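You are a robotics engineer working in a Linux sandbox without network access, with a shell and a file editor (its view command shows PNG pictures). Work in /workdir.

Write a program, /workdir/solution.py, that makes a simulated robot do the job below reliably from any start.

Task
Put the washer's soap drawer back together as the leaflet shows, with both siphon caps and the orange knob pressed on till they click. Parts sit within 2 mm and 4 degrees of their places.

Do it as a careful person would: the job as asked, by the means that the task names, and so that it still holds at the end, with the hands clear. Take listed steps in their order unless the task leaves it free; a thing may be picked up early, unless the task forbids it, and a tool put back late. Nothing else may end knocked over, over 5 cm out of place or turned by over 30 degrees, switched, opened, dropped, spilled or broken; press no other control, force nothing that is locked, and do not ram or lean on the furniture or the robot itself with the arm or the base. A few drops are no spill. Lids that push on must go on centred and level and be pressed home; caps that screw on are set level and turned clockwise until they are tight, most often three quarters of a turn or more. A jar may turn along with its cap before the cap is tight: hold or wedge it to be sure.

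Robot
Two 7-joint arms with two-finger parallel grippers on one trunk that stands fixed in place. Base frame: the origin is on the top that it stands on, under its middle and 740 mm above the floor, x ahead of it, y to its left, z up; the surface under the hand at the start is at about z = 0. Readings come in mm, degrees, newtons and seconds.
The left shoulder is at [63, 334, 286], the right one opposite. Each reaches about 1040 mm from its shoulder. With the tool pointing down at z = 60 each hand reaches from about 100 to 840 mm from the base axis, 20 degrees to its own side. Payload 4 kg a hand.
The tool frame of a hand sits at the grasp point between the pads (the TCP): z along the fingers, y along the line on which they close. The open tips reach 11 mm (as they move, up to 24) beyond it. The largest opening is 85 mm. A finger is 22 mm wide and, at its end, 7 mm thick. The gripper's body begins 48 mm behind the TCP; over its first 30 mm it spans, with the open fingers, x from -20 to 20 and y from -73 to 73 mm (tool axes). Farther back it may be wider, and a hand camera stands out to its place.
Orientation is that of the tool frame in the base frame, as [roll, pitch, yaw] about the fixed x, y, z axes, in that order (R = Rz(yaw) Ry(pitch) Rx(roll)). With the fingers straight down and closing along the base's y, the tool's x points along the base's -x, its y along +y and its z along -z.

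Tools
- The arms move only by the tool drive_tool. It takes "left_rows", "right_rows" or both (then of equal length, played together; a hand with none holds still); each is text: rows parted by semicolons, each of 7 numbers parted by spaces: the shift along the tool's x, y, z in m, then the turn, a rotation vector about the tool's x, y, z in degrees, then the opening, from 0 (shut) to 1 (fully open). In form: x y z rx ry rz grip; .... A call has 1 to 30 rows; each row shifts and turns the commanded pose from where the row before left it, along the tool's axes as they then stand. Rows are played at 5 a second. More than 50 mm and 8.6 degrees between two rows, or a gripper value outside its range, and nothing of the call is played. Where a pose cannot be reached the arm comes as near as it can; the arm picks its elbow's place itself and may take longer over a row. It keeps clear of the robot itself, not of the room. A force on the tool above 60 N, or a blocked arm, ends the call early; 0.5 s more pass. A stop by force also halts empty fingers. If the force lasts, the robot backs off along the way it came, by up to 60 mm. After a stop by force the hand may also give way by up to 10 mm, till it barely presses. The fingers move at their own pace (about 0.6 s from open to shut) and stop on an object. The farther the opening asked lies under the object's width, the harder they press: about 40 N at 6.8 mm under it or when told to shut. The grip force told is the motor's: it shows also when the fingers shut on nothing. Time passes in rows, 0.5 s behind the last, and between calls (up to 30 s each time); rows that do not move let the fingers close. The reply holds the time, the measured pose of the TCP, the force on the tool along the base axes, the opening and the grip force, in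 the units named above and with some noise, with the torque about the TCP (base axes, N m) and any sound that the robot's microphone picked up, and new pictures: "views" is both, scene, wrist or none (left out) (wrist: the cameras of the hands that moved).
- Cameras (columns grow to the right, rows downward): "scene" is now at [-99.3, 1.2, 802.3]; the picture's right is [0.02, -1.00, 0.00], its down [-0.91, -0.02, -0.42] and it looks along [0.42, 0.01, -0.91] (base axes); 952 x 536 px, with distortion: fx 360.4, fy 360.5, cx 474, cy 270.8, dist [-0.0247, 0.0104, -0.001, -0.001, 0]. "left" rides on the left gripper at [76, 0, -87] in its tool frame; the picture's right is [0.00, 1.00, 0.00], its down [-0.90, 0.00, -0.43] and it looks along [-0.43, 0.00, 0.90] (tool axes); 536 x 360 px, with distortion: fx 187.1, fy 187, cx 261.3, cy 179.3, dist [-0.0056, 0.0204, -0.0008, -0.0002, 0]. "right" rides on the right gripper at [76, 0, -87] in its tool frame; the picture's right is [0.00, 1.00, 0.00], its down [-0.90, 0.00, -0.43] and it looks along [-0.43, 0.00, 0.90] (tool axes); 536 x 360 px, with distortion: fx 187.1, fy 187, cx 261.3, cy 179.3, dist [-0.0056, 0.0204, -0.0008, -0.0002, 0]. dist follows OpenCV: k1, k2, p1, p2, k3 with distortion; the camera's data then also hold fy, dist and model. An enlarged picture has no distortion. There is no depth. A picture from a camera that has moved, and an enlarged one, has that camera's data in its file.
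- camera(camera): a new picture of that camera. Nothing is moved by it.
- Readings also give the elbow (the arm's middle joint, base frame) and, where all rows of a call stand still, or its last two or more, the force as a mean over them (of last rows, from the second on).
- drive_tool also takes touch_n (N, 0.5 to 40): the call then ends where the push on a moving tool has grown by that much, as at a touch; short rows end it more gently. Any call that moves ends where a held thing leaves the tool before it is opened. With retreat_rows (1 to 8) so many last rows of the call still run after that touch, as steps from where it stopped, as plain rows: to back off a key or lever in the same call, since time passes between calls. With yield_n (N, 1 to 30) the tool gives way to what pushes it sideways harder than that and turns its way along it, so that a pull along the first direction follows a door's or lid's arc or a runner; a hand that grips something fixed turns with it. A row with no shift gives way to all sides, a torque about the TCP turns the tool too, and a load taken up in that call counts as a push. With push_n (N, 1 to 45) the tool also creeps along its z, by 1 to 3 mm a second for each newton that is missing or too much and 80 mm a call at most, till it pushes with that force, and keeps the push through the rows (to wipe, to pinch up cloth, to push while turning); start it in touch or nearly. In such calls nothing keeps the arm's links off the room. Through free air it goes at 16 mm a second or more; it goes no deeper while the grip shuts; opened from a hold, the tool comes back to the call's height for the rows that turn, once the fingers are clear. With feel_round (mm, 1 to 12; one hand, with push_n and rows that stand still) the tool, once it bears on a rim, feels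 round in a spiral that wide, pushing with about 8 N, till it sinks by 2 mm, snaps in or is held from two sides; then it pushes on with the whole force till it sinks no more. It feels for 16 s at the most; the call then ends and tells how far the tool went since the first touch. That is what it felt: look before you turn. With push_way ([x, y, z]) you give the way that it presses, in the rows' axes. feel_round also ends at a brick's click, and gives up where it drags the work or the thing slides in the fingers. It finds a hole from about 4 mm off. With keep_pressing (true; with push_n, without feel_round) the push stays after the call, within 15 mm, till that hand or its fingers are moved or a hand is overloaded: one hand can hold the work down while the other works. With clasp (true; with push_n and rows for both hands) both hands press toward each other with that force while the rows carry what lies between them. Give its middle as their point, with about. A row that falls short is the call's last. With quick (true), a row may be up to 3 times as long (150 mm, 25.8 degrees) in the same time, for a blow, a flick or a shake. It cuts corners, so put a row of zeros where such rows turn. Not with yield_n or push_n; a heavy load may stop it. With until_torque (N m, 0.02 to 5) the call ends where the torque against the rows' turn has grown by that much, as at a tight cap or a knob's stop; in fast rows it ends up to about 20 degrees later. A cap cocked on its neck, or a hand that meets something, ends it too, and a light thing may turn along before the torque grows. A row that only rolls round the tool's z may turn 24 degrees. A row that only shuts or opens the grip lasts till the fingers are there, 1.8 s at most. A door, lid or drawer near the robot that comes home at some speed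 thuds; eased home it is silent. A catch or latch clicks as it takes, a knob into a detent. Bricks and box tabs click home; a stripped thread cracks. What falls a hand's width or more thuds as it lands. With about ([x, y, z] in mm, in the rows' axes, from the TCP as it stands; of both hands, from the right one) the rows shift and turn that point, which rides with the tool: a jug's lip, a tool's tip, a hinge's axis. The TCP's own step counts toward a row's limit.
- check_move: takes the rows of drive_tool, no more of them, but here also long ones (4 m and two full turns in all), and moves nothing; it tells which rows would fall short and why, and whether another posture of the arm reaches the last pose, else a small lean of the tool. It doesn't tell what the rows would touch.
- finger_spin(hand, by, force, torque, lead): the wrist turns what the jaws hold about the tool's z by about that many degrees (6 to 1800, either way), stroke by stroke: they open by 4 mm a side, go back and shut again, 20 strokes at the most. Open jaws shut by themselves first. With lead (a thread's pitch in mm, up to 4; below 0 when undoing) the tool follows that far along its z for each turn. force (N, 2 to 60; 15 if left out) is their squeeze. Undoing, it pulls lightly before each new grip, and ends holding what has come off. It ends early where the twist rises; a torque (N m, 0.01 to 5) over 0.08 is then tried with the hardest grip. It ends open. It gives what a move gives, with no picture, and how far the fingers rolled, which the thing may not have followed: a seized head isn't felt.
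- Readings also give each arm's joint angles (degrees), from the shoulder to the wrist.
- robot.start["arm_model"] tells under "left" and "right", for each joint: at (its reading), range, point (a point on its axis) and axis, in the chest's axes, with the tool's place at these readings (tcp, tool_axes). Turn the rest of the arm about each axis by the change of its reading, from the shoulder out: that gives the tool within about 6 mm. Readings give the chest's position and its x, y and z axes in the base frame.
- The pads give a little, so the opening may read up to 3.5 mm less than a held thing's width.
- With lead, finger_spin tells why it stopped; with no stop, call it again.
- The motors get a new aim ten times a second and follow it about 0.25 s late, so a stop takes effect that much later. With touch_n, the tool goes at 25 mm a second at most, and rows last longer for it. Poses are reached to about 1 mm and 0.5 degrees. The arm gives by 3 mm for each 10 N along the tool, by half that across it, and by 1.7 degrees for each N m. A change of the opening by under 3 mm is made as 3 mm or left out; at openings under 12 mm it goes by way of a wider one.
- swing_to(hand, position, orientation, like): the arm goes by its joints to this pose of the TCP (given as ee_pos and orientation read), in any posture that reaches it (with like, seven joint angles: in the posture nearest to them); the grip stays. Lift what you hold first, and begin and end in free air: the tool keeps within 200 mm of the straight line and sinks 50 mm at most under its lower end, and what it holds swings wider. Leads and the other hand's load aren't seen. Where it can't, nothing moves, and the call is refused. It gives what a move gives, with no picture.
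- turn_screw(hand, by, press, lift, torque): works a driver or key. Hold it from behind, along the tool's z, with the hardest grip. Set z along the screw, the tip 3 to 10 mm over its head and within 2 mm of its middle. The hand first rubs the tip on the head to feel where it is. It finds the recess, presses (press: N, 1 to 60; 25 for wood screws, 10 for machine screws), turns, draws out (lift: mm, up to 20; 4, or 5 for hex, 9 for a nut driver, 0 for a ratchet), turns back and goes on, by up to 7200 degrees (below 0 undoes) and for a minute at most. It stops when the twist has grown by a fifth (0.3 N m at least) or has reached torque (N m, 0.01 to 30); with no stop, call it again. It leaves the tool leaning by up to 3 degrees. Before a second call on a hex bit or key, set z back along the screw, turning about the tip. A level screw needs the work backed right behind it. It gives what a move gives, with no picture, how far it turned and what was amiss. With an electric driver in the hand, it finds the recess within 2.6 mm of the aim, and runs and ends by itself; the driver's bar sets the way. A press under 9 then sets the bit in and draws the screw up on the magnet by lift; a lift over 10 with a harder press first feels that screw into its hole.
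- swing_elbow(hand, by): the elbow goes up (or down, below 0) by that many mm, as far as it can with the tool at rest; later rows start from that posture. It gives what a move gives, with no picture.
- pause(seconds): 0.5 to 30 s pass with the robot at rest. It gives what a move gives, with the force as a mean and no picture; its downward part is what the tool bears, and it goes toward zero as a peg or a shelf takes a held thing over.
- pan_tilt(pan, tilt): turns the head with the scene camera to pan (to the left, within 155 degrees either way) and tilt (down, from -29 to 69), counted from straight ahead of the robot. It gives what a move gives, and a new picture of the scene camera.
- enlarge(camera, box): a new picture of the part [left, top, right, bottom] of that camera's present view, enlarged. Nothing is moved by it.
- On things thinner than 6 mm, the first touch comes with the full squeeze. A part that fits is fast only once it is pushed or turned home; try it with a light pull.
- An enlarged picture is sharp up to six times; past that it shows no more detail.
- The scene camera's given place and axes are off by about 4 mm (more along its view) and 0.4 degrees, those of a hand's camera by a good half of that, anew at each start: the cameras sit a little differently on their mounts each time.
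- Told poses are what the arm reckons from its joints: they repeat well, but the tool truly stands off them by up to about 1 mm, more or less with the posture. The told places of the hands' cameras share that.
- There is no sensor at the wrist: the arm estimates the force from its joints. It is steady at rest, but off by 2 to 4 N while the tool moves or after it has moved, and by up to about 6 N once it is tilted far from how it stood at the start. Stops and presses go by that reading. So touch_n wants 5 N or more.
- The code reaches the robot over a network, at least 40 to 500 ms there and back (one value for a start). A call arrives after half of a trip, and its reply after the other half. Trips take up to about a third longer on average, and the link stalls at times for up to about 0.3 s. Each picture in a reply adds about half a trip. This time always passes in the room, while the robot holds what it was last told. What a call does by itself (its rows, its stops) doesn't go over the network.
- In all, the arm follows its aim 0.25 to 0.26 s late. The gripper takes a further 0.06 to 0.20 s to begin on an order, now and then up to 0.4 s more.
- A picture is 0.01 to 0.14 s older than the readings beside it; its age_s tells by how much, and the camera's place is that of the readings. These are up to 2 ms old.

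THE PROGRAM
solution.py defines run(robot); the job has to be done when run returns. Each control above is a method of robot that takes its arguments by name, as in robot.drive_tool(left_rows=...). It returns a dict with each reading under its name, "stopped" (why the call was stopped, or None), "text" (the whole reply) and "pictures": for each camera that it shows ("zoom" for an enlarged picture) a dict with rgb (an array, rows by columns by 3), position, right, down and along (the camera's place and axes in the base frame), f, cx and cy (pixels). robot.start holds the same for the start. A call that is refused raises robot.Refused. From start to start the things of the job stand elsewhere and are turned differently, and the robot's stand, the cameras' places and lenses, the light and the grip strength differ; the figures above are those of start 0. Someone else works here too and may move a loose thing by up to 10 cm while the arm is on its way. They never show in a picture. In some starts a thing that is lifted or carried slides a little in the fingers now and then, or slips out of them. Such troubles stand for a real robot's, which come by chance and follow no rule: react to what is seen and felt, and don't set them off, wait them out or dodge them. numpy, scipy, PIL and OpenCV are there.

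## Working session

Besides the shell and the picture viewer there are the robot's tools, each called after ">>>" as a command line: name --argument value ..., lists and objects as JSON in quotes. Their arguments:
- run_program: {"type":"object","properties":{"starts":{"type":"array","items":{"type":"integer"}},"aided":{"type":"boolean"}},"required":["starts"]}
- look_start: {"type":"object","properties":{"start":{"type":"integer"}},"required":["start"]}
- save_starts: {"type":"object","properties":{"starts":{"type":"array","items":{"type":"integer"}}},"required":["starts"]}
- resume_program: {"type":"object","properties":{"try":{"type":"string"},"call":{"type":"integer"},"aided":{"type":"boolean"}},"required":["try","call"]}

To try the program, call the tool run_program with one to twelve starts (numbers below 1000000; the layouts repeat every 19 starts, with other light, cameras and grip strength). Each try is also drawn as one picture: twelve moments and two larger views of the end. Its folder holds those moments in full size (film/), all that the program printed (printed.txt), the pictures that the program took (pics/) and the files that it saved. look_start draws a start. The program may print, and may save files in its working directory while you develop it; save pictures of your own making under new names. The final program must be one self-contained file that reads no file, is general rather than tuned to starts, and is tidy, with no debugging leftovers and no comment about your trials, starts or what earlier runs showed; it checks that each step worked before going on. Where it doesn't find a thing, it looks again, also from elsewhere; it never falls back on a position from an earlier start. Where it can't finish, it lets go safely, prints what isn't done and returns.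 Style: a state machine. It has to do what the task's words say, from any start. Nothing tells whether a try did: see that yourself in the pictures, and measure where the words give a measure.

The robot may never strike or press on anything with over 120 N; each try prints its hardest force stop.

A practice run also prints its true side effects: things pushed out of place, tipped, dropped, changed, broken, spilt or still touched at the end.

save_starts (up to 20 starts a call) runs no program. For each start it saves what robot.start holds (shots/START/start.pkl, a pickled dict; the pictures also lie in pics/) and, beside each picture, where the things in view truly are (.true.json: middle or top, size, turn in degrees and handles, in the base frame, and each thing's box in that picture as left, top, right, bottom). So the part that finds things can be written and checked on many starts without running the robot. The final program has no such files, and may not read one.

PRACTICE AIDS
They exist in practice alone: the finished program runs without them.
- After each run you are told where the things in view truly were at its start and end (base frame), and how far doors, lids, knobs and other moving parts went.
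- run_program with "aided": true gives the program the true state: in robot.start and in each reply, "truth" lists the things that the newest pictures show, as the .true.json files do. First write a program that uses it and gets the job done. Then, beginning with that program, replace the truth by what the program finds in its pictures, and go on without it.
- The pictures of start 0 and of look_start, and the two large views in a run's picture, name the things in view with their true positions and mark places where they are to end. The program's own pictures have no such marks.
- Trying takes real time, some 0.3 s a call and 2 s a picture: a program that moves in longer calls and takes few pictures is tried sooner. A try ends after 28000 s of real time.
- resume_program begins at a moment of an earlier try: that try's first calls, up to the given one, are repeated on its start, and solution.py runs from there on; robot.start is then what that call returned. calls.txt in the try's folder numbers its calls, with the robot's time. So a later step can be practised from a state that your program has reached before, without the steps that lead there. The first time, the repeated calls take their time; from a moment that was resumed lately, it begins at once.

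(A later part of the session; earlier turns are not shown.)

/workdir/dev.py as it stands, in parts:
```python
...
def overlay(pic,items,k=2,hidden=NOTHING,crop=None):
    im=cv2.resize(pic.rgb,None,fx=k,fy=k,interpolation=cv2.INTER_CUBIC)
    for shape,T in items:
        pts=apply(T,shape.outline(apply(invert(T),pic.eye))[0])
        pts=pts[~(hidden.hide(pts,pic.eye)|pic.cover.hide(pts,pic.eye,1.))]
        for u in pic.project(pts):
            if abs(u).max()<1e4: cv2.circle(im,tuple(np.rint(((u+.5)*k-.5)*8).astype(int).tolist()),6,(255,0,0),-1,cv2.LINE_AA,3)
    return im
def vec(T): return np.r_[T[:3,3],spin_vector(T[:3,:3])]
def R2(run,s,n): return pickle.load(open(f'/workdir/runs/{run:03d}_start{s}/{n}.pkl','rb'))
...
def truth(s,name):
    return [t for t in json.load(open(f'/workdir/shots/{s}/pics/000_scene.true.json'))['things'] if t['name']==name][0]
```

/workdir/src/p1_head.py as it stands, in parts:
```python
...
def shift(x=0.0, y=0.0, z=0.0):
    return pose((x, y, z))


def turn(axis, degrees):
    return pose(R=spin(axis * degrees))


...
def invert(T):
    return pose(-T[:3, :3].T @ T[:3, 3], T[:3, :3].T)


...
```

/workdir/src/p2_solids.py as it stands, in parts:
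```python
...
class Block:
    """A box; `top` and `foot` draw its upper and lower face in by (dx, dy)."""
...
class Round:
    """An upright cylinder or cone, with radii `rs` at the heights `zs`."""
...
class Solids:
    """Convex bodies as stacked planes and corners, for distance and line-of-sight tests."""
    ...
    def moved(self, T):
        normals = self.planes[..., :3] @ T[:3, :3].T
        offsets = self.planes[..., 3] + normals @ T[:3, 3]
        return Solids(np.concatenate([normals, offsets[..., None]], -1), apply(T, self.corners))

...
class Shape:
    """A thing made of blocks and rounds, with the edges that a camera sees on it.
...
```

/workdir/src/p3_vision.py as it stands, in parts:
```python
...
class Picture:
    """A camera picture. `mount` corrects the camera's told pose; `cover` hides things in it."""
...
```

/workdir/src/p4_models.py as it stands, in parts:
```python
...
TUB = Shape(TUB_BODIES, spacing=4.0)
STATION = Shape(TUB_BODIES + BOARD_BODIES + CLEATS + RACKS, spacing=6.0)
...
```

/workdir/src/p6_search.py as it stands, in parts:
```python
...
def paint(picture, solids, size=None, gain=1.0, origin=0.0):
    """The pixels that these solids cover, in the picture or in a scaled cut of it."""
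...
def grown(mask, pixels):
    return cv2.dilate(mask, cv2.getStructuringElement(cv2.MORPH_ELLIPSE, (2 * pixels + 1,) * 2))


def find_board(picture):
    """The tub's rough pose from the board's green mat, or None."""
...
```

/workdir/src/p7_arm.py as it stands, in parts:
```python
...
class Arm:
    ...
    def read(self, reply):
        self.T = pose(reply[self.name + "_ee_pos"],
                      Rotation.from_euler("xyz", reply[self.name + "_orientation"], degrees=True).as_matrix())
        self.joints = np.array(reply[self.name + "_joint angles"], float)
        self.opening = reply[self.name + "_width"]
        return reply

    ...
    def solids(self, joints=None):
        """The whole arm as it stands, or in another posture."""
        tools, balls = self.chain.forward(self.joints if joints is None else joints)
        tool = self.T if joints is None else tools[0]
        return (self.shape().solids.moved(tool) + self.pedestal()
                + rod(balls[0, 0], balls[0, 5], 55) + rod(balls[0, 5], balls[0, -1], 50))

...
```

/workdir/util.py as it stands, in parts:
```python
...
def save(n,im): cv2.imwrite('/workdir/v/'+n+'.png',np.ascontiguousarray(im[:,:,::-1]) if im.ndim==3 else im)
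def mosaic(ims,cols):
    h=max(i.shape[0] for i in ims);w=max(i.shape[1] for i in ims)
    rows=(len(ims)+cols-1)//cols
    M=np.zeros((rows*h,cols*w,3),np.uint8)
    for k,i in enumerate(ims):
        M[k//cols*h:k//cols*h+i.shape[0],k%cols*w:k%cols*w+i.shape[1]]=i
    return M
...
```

View /workdir/start0/pics/000_scene.png

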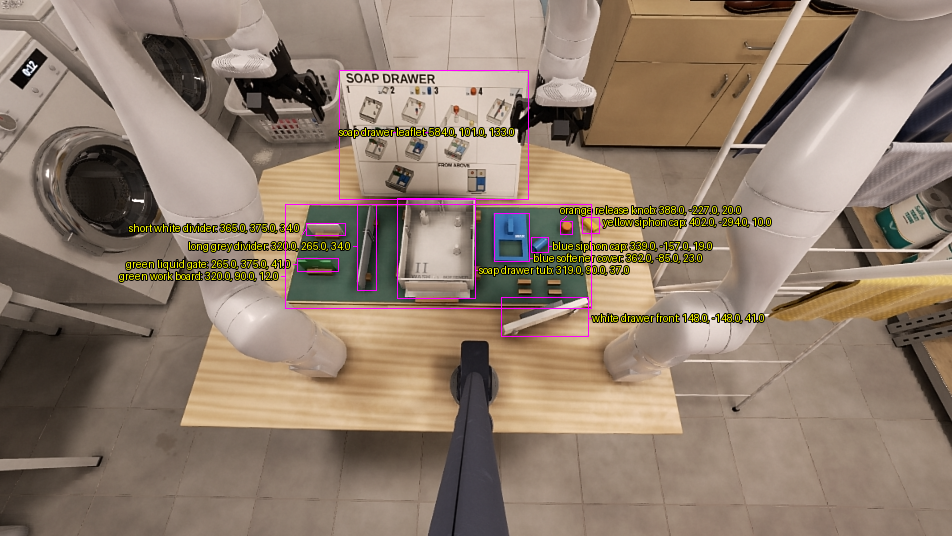

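```bash
cd /workdir && ls runs runs/007_start0 v && cat util.py src/e4.py && cat runs/007_start0/calls.txt | cut -c1-220 | head -30
```

```text
runs:
002_start1
003_start1
004_start1
005_start1
006_start1
007_start0
007_start10
007_start12
007_start13
007_start14
007_start17
007_start18
007_start3
007_start5
007_start7
007_start8
007_start9

runs/007_start0:
calls.txt
film
film.png
left0.pkl
left0.png
left1.pkl
left1.png
left2.pkl
left2.png
pics
printed.txt
right0.pkl
right0.png
right1.pkl
right1.png
right2.pkl
right2.png
s.pkl
s.png
s_all.pkl
s_all.png
s_l.pkl
s_l.png
s_r.pkl
s_r.png
solution.py

v:
a.png
b.png
c.png
m0.png
m1.png
m2.png
m3.png
tubviews.pkl
import numpy as np, cv2, pickle, json, glob, os
def loadstart(s): return pickle.load(open(f'/workdir/shots/{s}/start.pkl','rb'))
def loadpic(path):
    path=path.replace('.png','').replace('.json','')
    d=json.load(open(path+'.json'))
    for k in ('position','right','down','along','dist'):
        if k in d: d[k]=np.array(d[k],float)
    d['rgb']=cv2.imread(path+'.png')[:,:,::-1].copy()
    return d
def proj(p,X):
    d=np.asarray(X,float)-p['position']
    z=d@p['along']; x=(d@p['right'])/z; y=(d@p['down'])/z
    if 'dist' in p:
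        k1,k2,p1,p2,k3=p['dist']; r2=x*x+y*y; f=1+k1*r2+k2*r2*r2+k3*r2**3
        x,y=x*f+2*p1*x*y+p2*(r2+2*x*x), y*f+p1*(r2+2*y*y)+2*p2*x*y
    return np.stack([p['cx']+p['f']*x,p['cy']+p.get('fy',p['f'])*y],-1)
def ray(p,uv):
    uv=np.asarray(uv,float)
    x=(uv[...,0]-p['cx'])/p['f']; y=(uv[...,1]-p['cy'])/p.get('fy',p['f'])
    if 'dist' in p:
        k1,k2,p1,p2,k3=p['dist']; x0,y0=x,y
        for _ in range(20):
            r2=x*x+y*y; f=1+k1*r2+k2*r2*r2+k3*r2**3
            x,y=(x0-2*p1*x*y-p2*(r2+2*x*x))/f,(y0-p1*(r2+2*y*y)-2*p2*x*y)/f
    d=x[...,None]*p['right']+y[...,None]*p['down']+p['along']
    return d/np.linalg.norm(d,axis=-1,keepdims=True)
def onz(p,uv,z):
    d=ray(p,uv); t=(z-p['position'][2])/d[...,2]
    return p['position']+d*t[...,None]
def ortho(p,z,x0,x1,y0,y1,res):
    xs=np.arange(x1,x0,-res); ys=np.arange(y1,y0,-res)
    X,Y=np.meshgrid(xs,ys,indexing='ij')
    uv=proj(p,np.stack([X,Y,np.full_like(X,z,dtype=float)],-1)).astype(np.float32)
    return cv2.remap(p['rgb'],uv[...,0],uv[...,1],cv2.INTER_LINEAR)
def tri(ps,uvs):
    A=np.zeros((3,3));b=np.zeros(3)
    for p,uv in zip(ps,uvs):
        d=ray(p,uv);M=np.eye(3)-np.outer(d,d);A+=M;b+=M@p['position']
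    X=np.linalg.solve(A,b)
    return X,[np.round(proj(p,X)-uv,1).tolist() for p,uv in zip(ps,uvs)]
def save(n,im): cv2.imwrite('/workdir/v/'+n+'.png',np.ascontiguousarray(im[:,:,::-1]) if im.ndim==3 else im)
def mosaic(ims,cols):
    h=max(i.shape[0] for i in ims);w=max(i.shape[1] for i in ims)
    rows=(len(ims)+cols-1)//cols
    M=np.zeros((rows*h,cols*w,3),np.uint8)
    for k,i in enumerate(ims):
        M[k//cols*h:k//cols*h+i.shape[0],k%cols*w:k%cols*w+i.shape[1]]=i
    return M
def P(run,n):
    return pickle.load(open(glob.glob(f'/workdir/runs/{run:03d}_*/')[0]+n+'.pkl','rb'))
def lab(im,t):
    im=np.ascontiguousarray(im).copy();cv2.putText(im,str(t),(5,20),0,0.6,(255,0,0),2);return im
def show(run,names,cols=2,name='a'):
    save(name,mosaic([lab(P(run,n)['rgb'],n) for n in names],cols))
from scipy import ndimage as ndi
def prof(p,a,b,thr=6,w=(0,0,0),off=(320,40,0)):
    a=np.array(a,float)+off;b=np.array(b,float)+off;n=int(np.linalg.norm(b-a)/0.05)
    X=np.linspace(a,b,n);v=0
    for k in np.linspace(-1,1,7):
        uv=proj(p,X+k*np.array(w));v=v+np.stack([ndi.map_coordinates(p['rgb'][...,c].astype(float),[uv[:,1],uv[:,0]],order=3) for c in range(3)],1)/7
    px=np.linalg.norm(uv[-1]-uv[0])/n
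    g=ndi.gaussian_filter1d(v,0.4/px,axis=0,order=1)/px;m=np.linalg.norm(g,axis=1)/1.73
    k=int(np.argmax(abs(b-a)))
    return ' '.join('%.1f(%+d)'%((X[i]-off)[k],m[i]*np.sign(g[i].sum())) for i in range(1,n-1) if m[i]>thr and m[i]>=m[i-1] and m[i]>m[i+1])
def rect(p,T,ua,va,ur,vr,res,fix=(0,0,0),grid=10):
    us=np.arange(ur[0],ur[1],res);vs=np.arange(vr[0],vr[1],res)
    U,V=np.meshgrid(us,vs);X=np.zeros(U.shape+(3,))+fix;X[...,ua]=U;X[...,va]=V
    uv=proj(p,X@T[:3,:3].T+T[:3,3]).astype(np.float32)
    im=cv2.remap(p['rgb'],uv[...,0],uv[...,1],cv2.INTER_CUBIC)
    im=(255*(im/255.)**0.7).astype(np.uint8);o=im.copy()
    for u in range(int(np.ceil(ur[0]/grid)*grid),int(ur[1]),grid):
        x=int(round((u-ur[0])/res));cv2.line(o,(x,0),(x,len(vs)),(255,0,0),1)
    for v in range(int(np.ceil(vr[0]/grid)*grid),int(vr[1]),grid):
        y=int(round((v-vr[0])/res));cv2.line(o,(0,y),(len(us),y),(255,0,0),1)
    im=cv2.addWeighted(im,.7,o,.3,0)
    for u in range(int(np.ceil(ur[0]/grid/2)*grid*2),int(ur[1]),grid*2):cv2.putText(im,str(u),(int((u-ur[0])/res)-10,12),0,.4,(255,0,0),1)
    for v in range(int(np.ceil(vr[0]/grid/2)*grid*2),int(vr[1]),grid*2):cv2.putText(im,str(v),(0,int((v-vr[0])/res)+4),0,.4,(255,0,0),1)
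    return im
def swq(h,q):
    T=h.kin.fk(q)[0]
    return h.take(h.r.swing_to(hand=h.n,position=T[:3,3].tolist(),orientation=rpy(T[:3,:3]).tolist(),like=list(q)))
def run(robot):
    t=time.time()
    L=Hand(robot,'left');R=Hand(robot,'right')
    tub=[np.array(t['centre']) for t in robot.start['truth'] if t['name']=='soap drawer tub'][0] if isinstance(robot.start['truth'],list) else None
    if tub is None:
        tub=[np.array(t['centre']) for t in robot.start['truth']['things'] if t['name']=='soap drawer tub'][0]
    park={'left':[-35,0,0,80,0,100,0],'right':[0,0,0,80,0,100,0]}
    for h in(L,R):swq(h,park[h.n])
    p=robot.pan_tilt(pan=0,tilt=62)['pictures']['scene'];keep('s',p)
    zoom(robot,'scene',p,tub+[0,0,0],480,'s_all')
    zoom(robot,'scene',p,tub+[-10,-230,0],400,'s_r')
    zoom(robot,'scene',p,tub+[0,170,0],270,'s_l')
    for h in(L,R):
        az=np.degrees(np.arctan2(tub[1]-h.kin.S[1],tub[0]-h.kin.S[0]))
        for i,(dy,tilt) in enumerate(((-90,0),(0,-15),(90,0))):
            X=tub+[10,0,10]
            h.swing(lookpose(X,270,down(az+dy)@rot('y',tilt)))
            p=zoom(robot,h.n,camnow(robot,h),X,210);p['T']=h.T;keep(f'{h.n}{i}',p)
        swq(h,park[h.n])
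    print('real',time.time()-t)
1 8.6 s swing_to
2 16.5 s swing_to
3 17.7 s pan_tilt
4 18.1 s enlarge
5 18.4 s enlarge
6 18.8 s enlarge
7 24.4 s swing_to
8 24.6 s enlarge
9 30.2 s swing_to
10 30.4 s enlarge
11 35.9 s swing_to
12 36.1 s enlarge
13 41.5 s swing_to
14 46.9 s swing_to
15 47.1 s enlarge
16 52.6 s swing_to
17 52.8 s enlarge
18 58.3 s swing_to
19 58.5 s enlarge
20 64.0 s swing_to
```

```bash
cd /workdir && ls runs/00[2-6]_start1/*.png | tr '\n' ' '; python3 -c "
from util import *
import cv2
ims=[cv2.imread(f'runs/007_start{s}/s_all.png')[:,:,::-1] for s in (0,3,7,9)]
save('a',mosaic(ims,2))"
```

```text
runs/003_start1/film.png runs/003_start1/leaf.png runs/003_start1/leaf00.png runs/003_start1/leaf01.png runs/003_start1/leaf10.png runs/003_start1/leaf11.png runs/003_start1/left.png runs/003_start1/right.png runs/003_start1/scene.png runs/003_start1/tub.png runs/004_start1/film.png runs/004_start1/r1.png runs/004_start1/r2.png runs/004_start1/s_left.png runs/004_start1/s_right.png runs/004_start1/s_right2.png runs/005_start1/cap_top.png runs/005_start1/cover_obl.png runs/005_start1/cover_top.png runs/005_start1/film.png runs/005_start1/front_back.png runs/005_start1/front_top.png runs/005_start1/gate_obl.png runs/005_start1/gate_top.png runs/005_start1/knob_obl.png runs/005_start1/long_obl.png runs/005_start1/long_rib.png runs/005_start1/long_top.png runs/005_start1/s_above.png runs/005_start1/s_front.png runs/005_start1/s_tubfront.png runs/005_start1/tub_all.png runs/005_start1/tub_front.png runs/005_start1/tub_frontR.png runs/005_start1/tub_mid.png runs/005_start1/tub_obl1.png runs/005_start1/tub_obl2.png runs/005_start1/tub_obl3.png runs/005_start1/tub_rear.png runs/005_start1/tub_side.png runs/006_start1/cov_under.png runs/006_start1/film.png runs/006_start1/g_face0.png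 runs/006_start1/g_face20.png runs/006_start1/g_face40.png runs/006_start1/g_face85.png runs/006_start1/g_side0.png runs/006_start1/g_side20.png runs/006_start1/g_side40.png runs/006_start1/g_side85.png runs/006_start1/hook.png runs/006_start1/lrib.png runs/006_start1/lrib2.png runs/006_start1/own0.png runs/006_start1/own20.png runs/006_start1/own40.png runs/006_start1/own85.png runs/006_start1/post.png runs/006_start1/post2.png runs/006_start1/rib_front.png runs/006_start1/rib_side.png 
```

View /workdir/v/a.png

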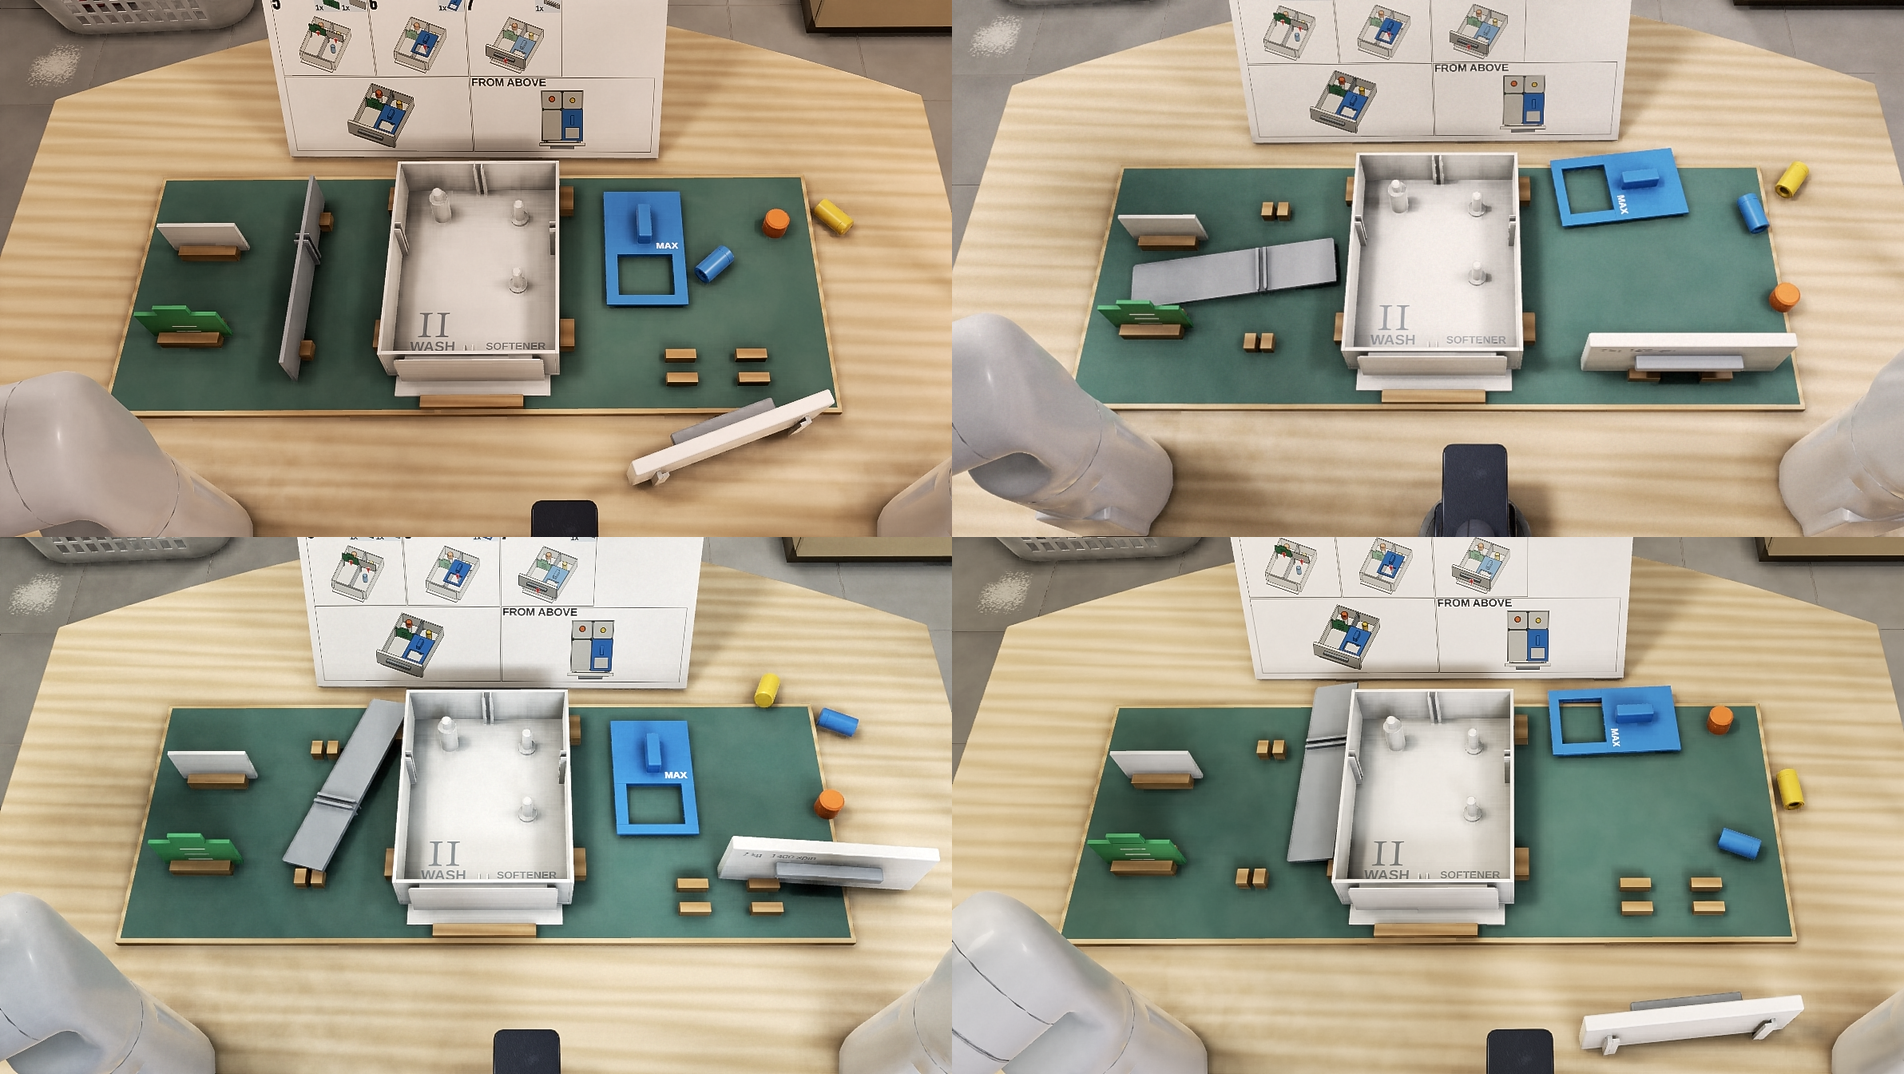

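```bash
cd /workdir && sed -i 's/p\[0-9\]_/p[0-9a-z]_/' dev.py && python3 - <<'E'
import json
for s in range(19):
    t=json.load(open(f'/workdir/shots/{s}/pics/000_scene.true.json'))['things']
    d={x['name']:x for x in t}
    if s==0: print(d['soap drawer leaflet'], d['long grey divider'])
    l=d['soap drawer leaflet'];b=d['green work board']
    print(s,[l['centre'][i]-b['centre'][i]-(10,0,-12)[i] for i in range(3)],l.get('size'),l.get('turn'),l.get('yaw'))
E
python3 -c "
from util import *
ims=[cv2.imread(f'runs/007_start{s}/s.png')[:,:,::-1] for s in (5,17)]
save('a',mosaic(ims,1))"
```

```text
{'name': 'soap drawer leaflet', 'centre': [584.0, 101.0, 133.0], 'size': [420.0, 193.0, 265.0], 'yaw': -91.0, 'tilt': 0, 'foot_top_z': [0.0, 265.0], 'box': [339, 70, 528, 199]} {'name': 'long grey divider', 'centre': [320.0, 265.0, 34.0], 'size': [14.0, 212.0, 51.0], 'yaw': -90.0, 'tilt': 0, 'foot_top_z': [9.0, 60.0], 'box': [357, 204, 376, 290]}
0 [254.0, 11.0, 133.0] [420.0, 193.0, 265.0] None -91.0
1 [251.0, 14.0, 133.0] [420.0, 193.0, 265.0] None -92.0
2 [260.0, 5.0, 133.0] [420.0, 193.0, 265.0] None -89.0
3 [260.0, 6.0, 133.0] [420.0, 193.0, 265.0] None -90.0
4 [260.0, 0.0, 133.0] [420.0, 193.0, 265.0] None -90.0
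5 [254.0, -34.0, 133.0] [420.0, 193.0, 265.0] None -93.0
6 [260.0, 0.0, 133.0] [420.0, 193.0, 265.0] None -90.0
7 [252.0, -14.0, 133.0] [420.0, 193.0, 265.0] None -91.0
8 [249.0, -16.0, 133.0] [420.0, 193.0, 265.0] None -91.0
9 [263.0, 0.0, 133.0] [420.0, 193.0, 265.0] None -90.0
10 [254.0, 14.0, 133.0] [420.0, 193.0, 265.0] None -88.0
11 [250.0, -10.0, 133.0] [420.0, 193.0, 265.0] None -90.0
12 [260.0, -4.0, 133.0] [420.0, 193.0, 265.0] None -91.0
13 [260.0, 0.0, 133.0] [420.0, 193.0, 265.0] None -90.0
14 [246.0, 65.0, 133.0] [420.0, 193.0, 265.0] None -89.0
15 [255.0, 14.0, 133.0] [420.0, 193.0, 265.0] None -91.0
16 [251.0, -40.0, 133.0] [420.0, 193.0, 265.0] None -91.0
17 [253.0, 1.0, 133.0] [420.0, 193.0, 265.0] None -89.0
18 [261.0, -23.0, 133.0] [420.0, 193.0, 265.0] None -92.0
```

View /workdir/v/a.png

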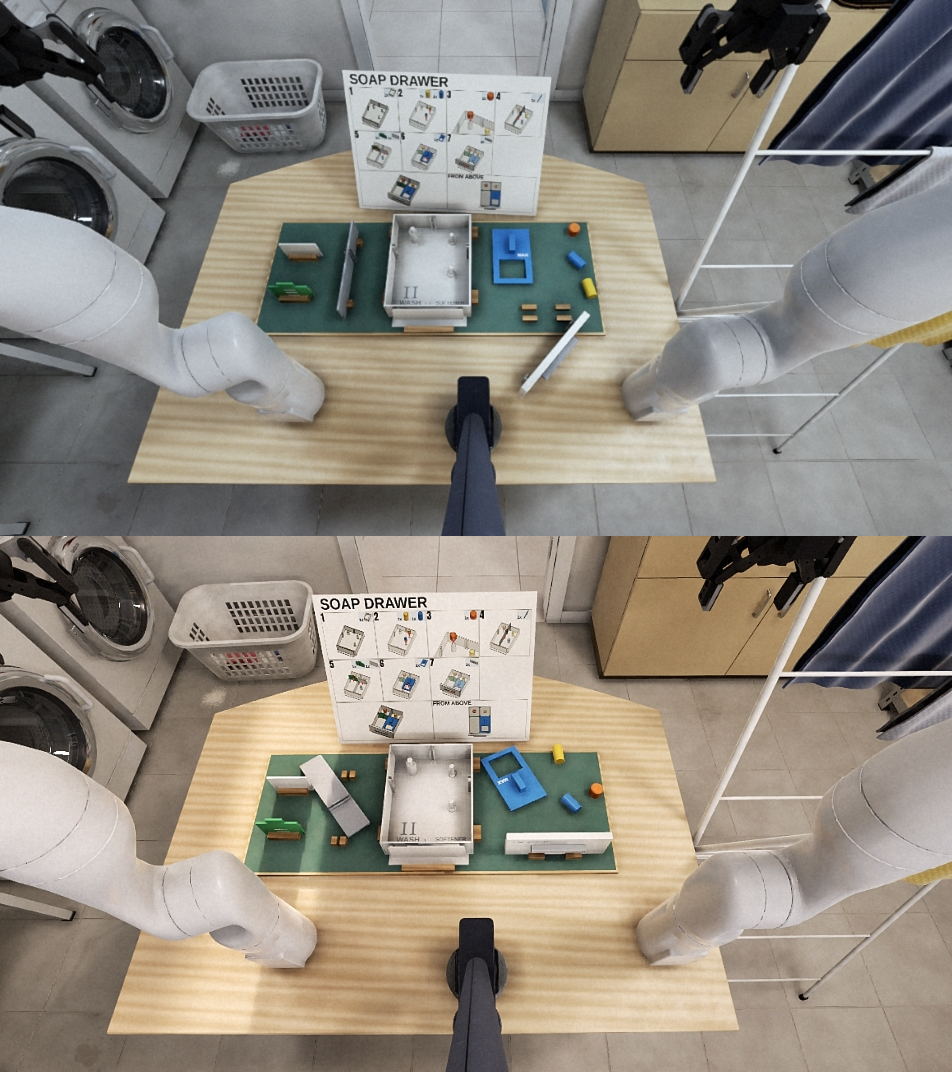

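```bash
cd /workdir && python3 - <<'E'
import re
p='src/p4_models.py';s=open(p).read()
s+='''
LEAFLET = Shape([Block((0, 5), (-210, 210), (0, 303))], spacing=10.0)
LEAFLET_STAND = Solids.of([Block((5, 190), (-60, 60), (0, 200), top=(60, 0))])
LEAFLET_LEAN = shift(z=2.5) @ turn(Y, 30)
TABLE = Solids.of([Block((-420, 260), (-520, 520), (-40, 0))])
AIRER = Solids.of([Block((-700, 800), (-900, -530), (-740, 1200))])
MAST = Solids.of([Round((0, 0), (58, 58), (0, 260)), Block((0, 75), (-28, 28), (0, 30))])
BOOM = Solids.of([Round((-50, 0), (75, 75), (260, 900))])
'''
open(p,'w').write(s)
E
cat > m13.py <<'E'
from dev import *
ims=[]
for s in (0,5,8,14,17,18):
    p=Picture(R2(7,s,'s'),camera='scene')
    T=find_board(p)
    T=Fit(STATION,T,[p],(10,10,6,.4,.4,2),20).T
    z=Picture(R2(7,s,'s_all'),camera='scene')
    t=time.time()
    fits=[Fit(LEAFLET,T@shift(160,y)@LEAFLET_LEAN,[z],(12,25,0.1,.1,.1,2.5),35,TUB.solids.moved(T)) for y in (-80,-40,0,40,80)]
    f=max(fits,key=lambda f:f.support)
    tr=truth(s,'soap drawer leaflet')
    print(s,vec(T),[round(f.support,2) for f in fits],vec(f.T@invert(LEAFLET_LEAN)),tr['centre'],tr['yaw'],time.time()-t)
    im=overlay(p,[(LEAFLET,f.T)],1)
    m=paint(p,MAST);im[m>0,1]=200
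    m=paint(p,TABLE.moved(T));im[(grown(m,1)-m)>0]=(0,0,255)
    ims.append(im[30:500,100:800])
save('a',mosaic(ims[:4],2))
E
python3 m13.py
```

```text
0 [325.87  93.26  -4.31  -0.11   0.84   0.29] [0.54, 0.61, 0.79, 0.79, 0.6] [487.11 109.56  -6.75  -0.12   0.84  -0.4 ] [584.0, 101.0, 133.0] -91.0 0.3023183345794678
5 [332.27  92.39  -5.46   0.05   0.69   0.16] [0.65, 0.83, 0.83, 0.56, 0.66] [494.19  62.91  -7.39   0.08   0.68  -2.87] [584.0, 56.0, 133.0] -93.0 0.3092997074127197
8 [336.64 -14.01 -10.8   -0.26   0.18   0.29] [0.63, 0.81, 0.81, 0.64, 0.68] [492.45 -28.64 -11.31  -0.26   0.18  -0.99] [579.0, -26.0, 133.0] -91.0 0.30735349655151367
14 [335.42  38.79  -3.5   -0.21   0.15   0.05] [0.49, 0.59, 0.62, 0.75, 0.77] [487.8  105.45  -4.23  -0.22   0.15   0.88] [576.0, 105.0, 133.0] -89.0 0.3083655834197998
17 [335.23  86.29   2.25  -0.42   0.16   0.21] [0.73, 0.78, 0.78, 0.77, 0.69] [495.05  88.99   1.8   -0.43   0.16   0.87] [583.0, 91.0, 133.0] -89.0 0.3271825313568115
18 [281.93  92.05   2.49   0.1    0.67  -0.03] [0.58, 0.82, 0.8, 0.61, 0.7] [450.4   70.45   0.55   0.11   0.67  -2.05] [541.0, 67.0, 133.0] -92.0 0.31277942657470703
```

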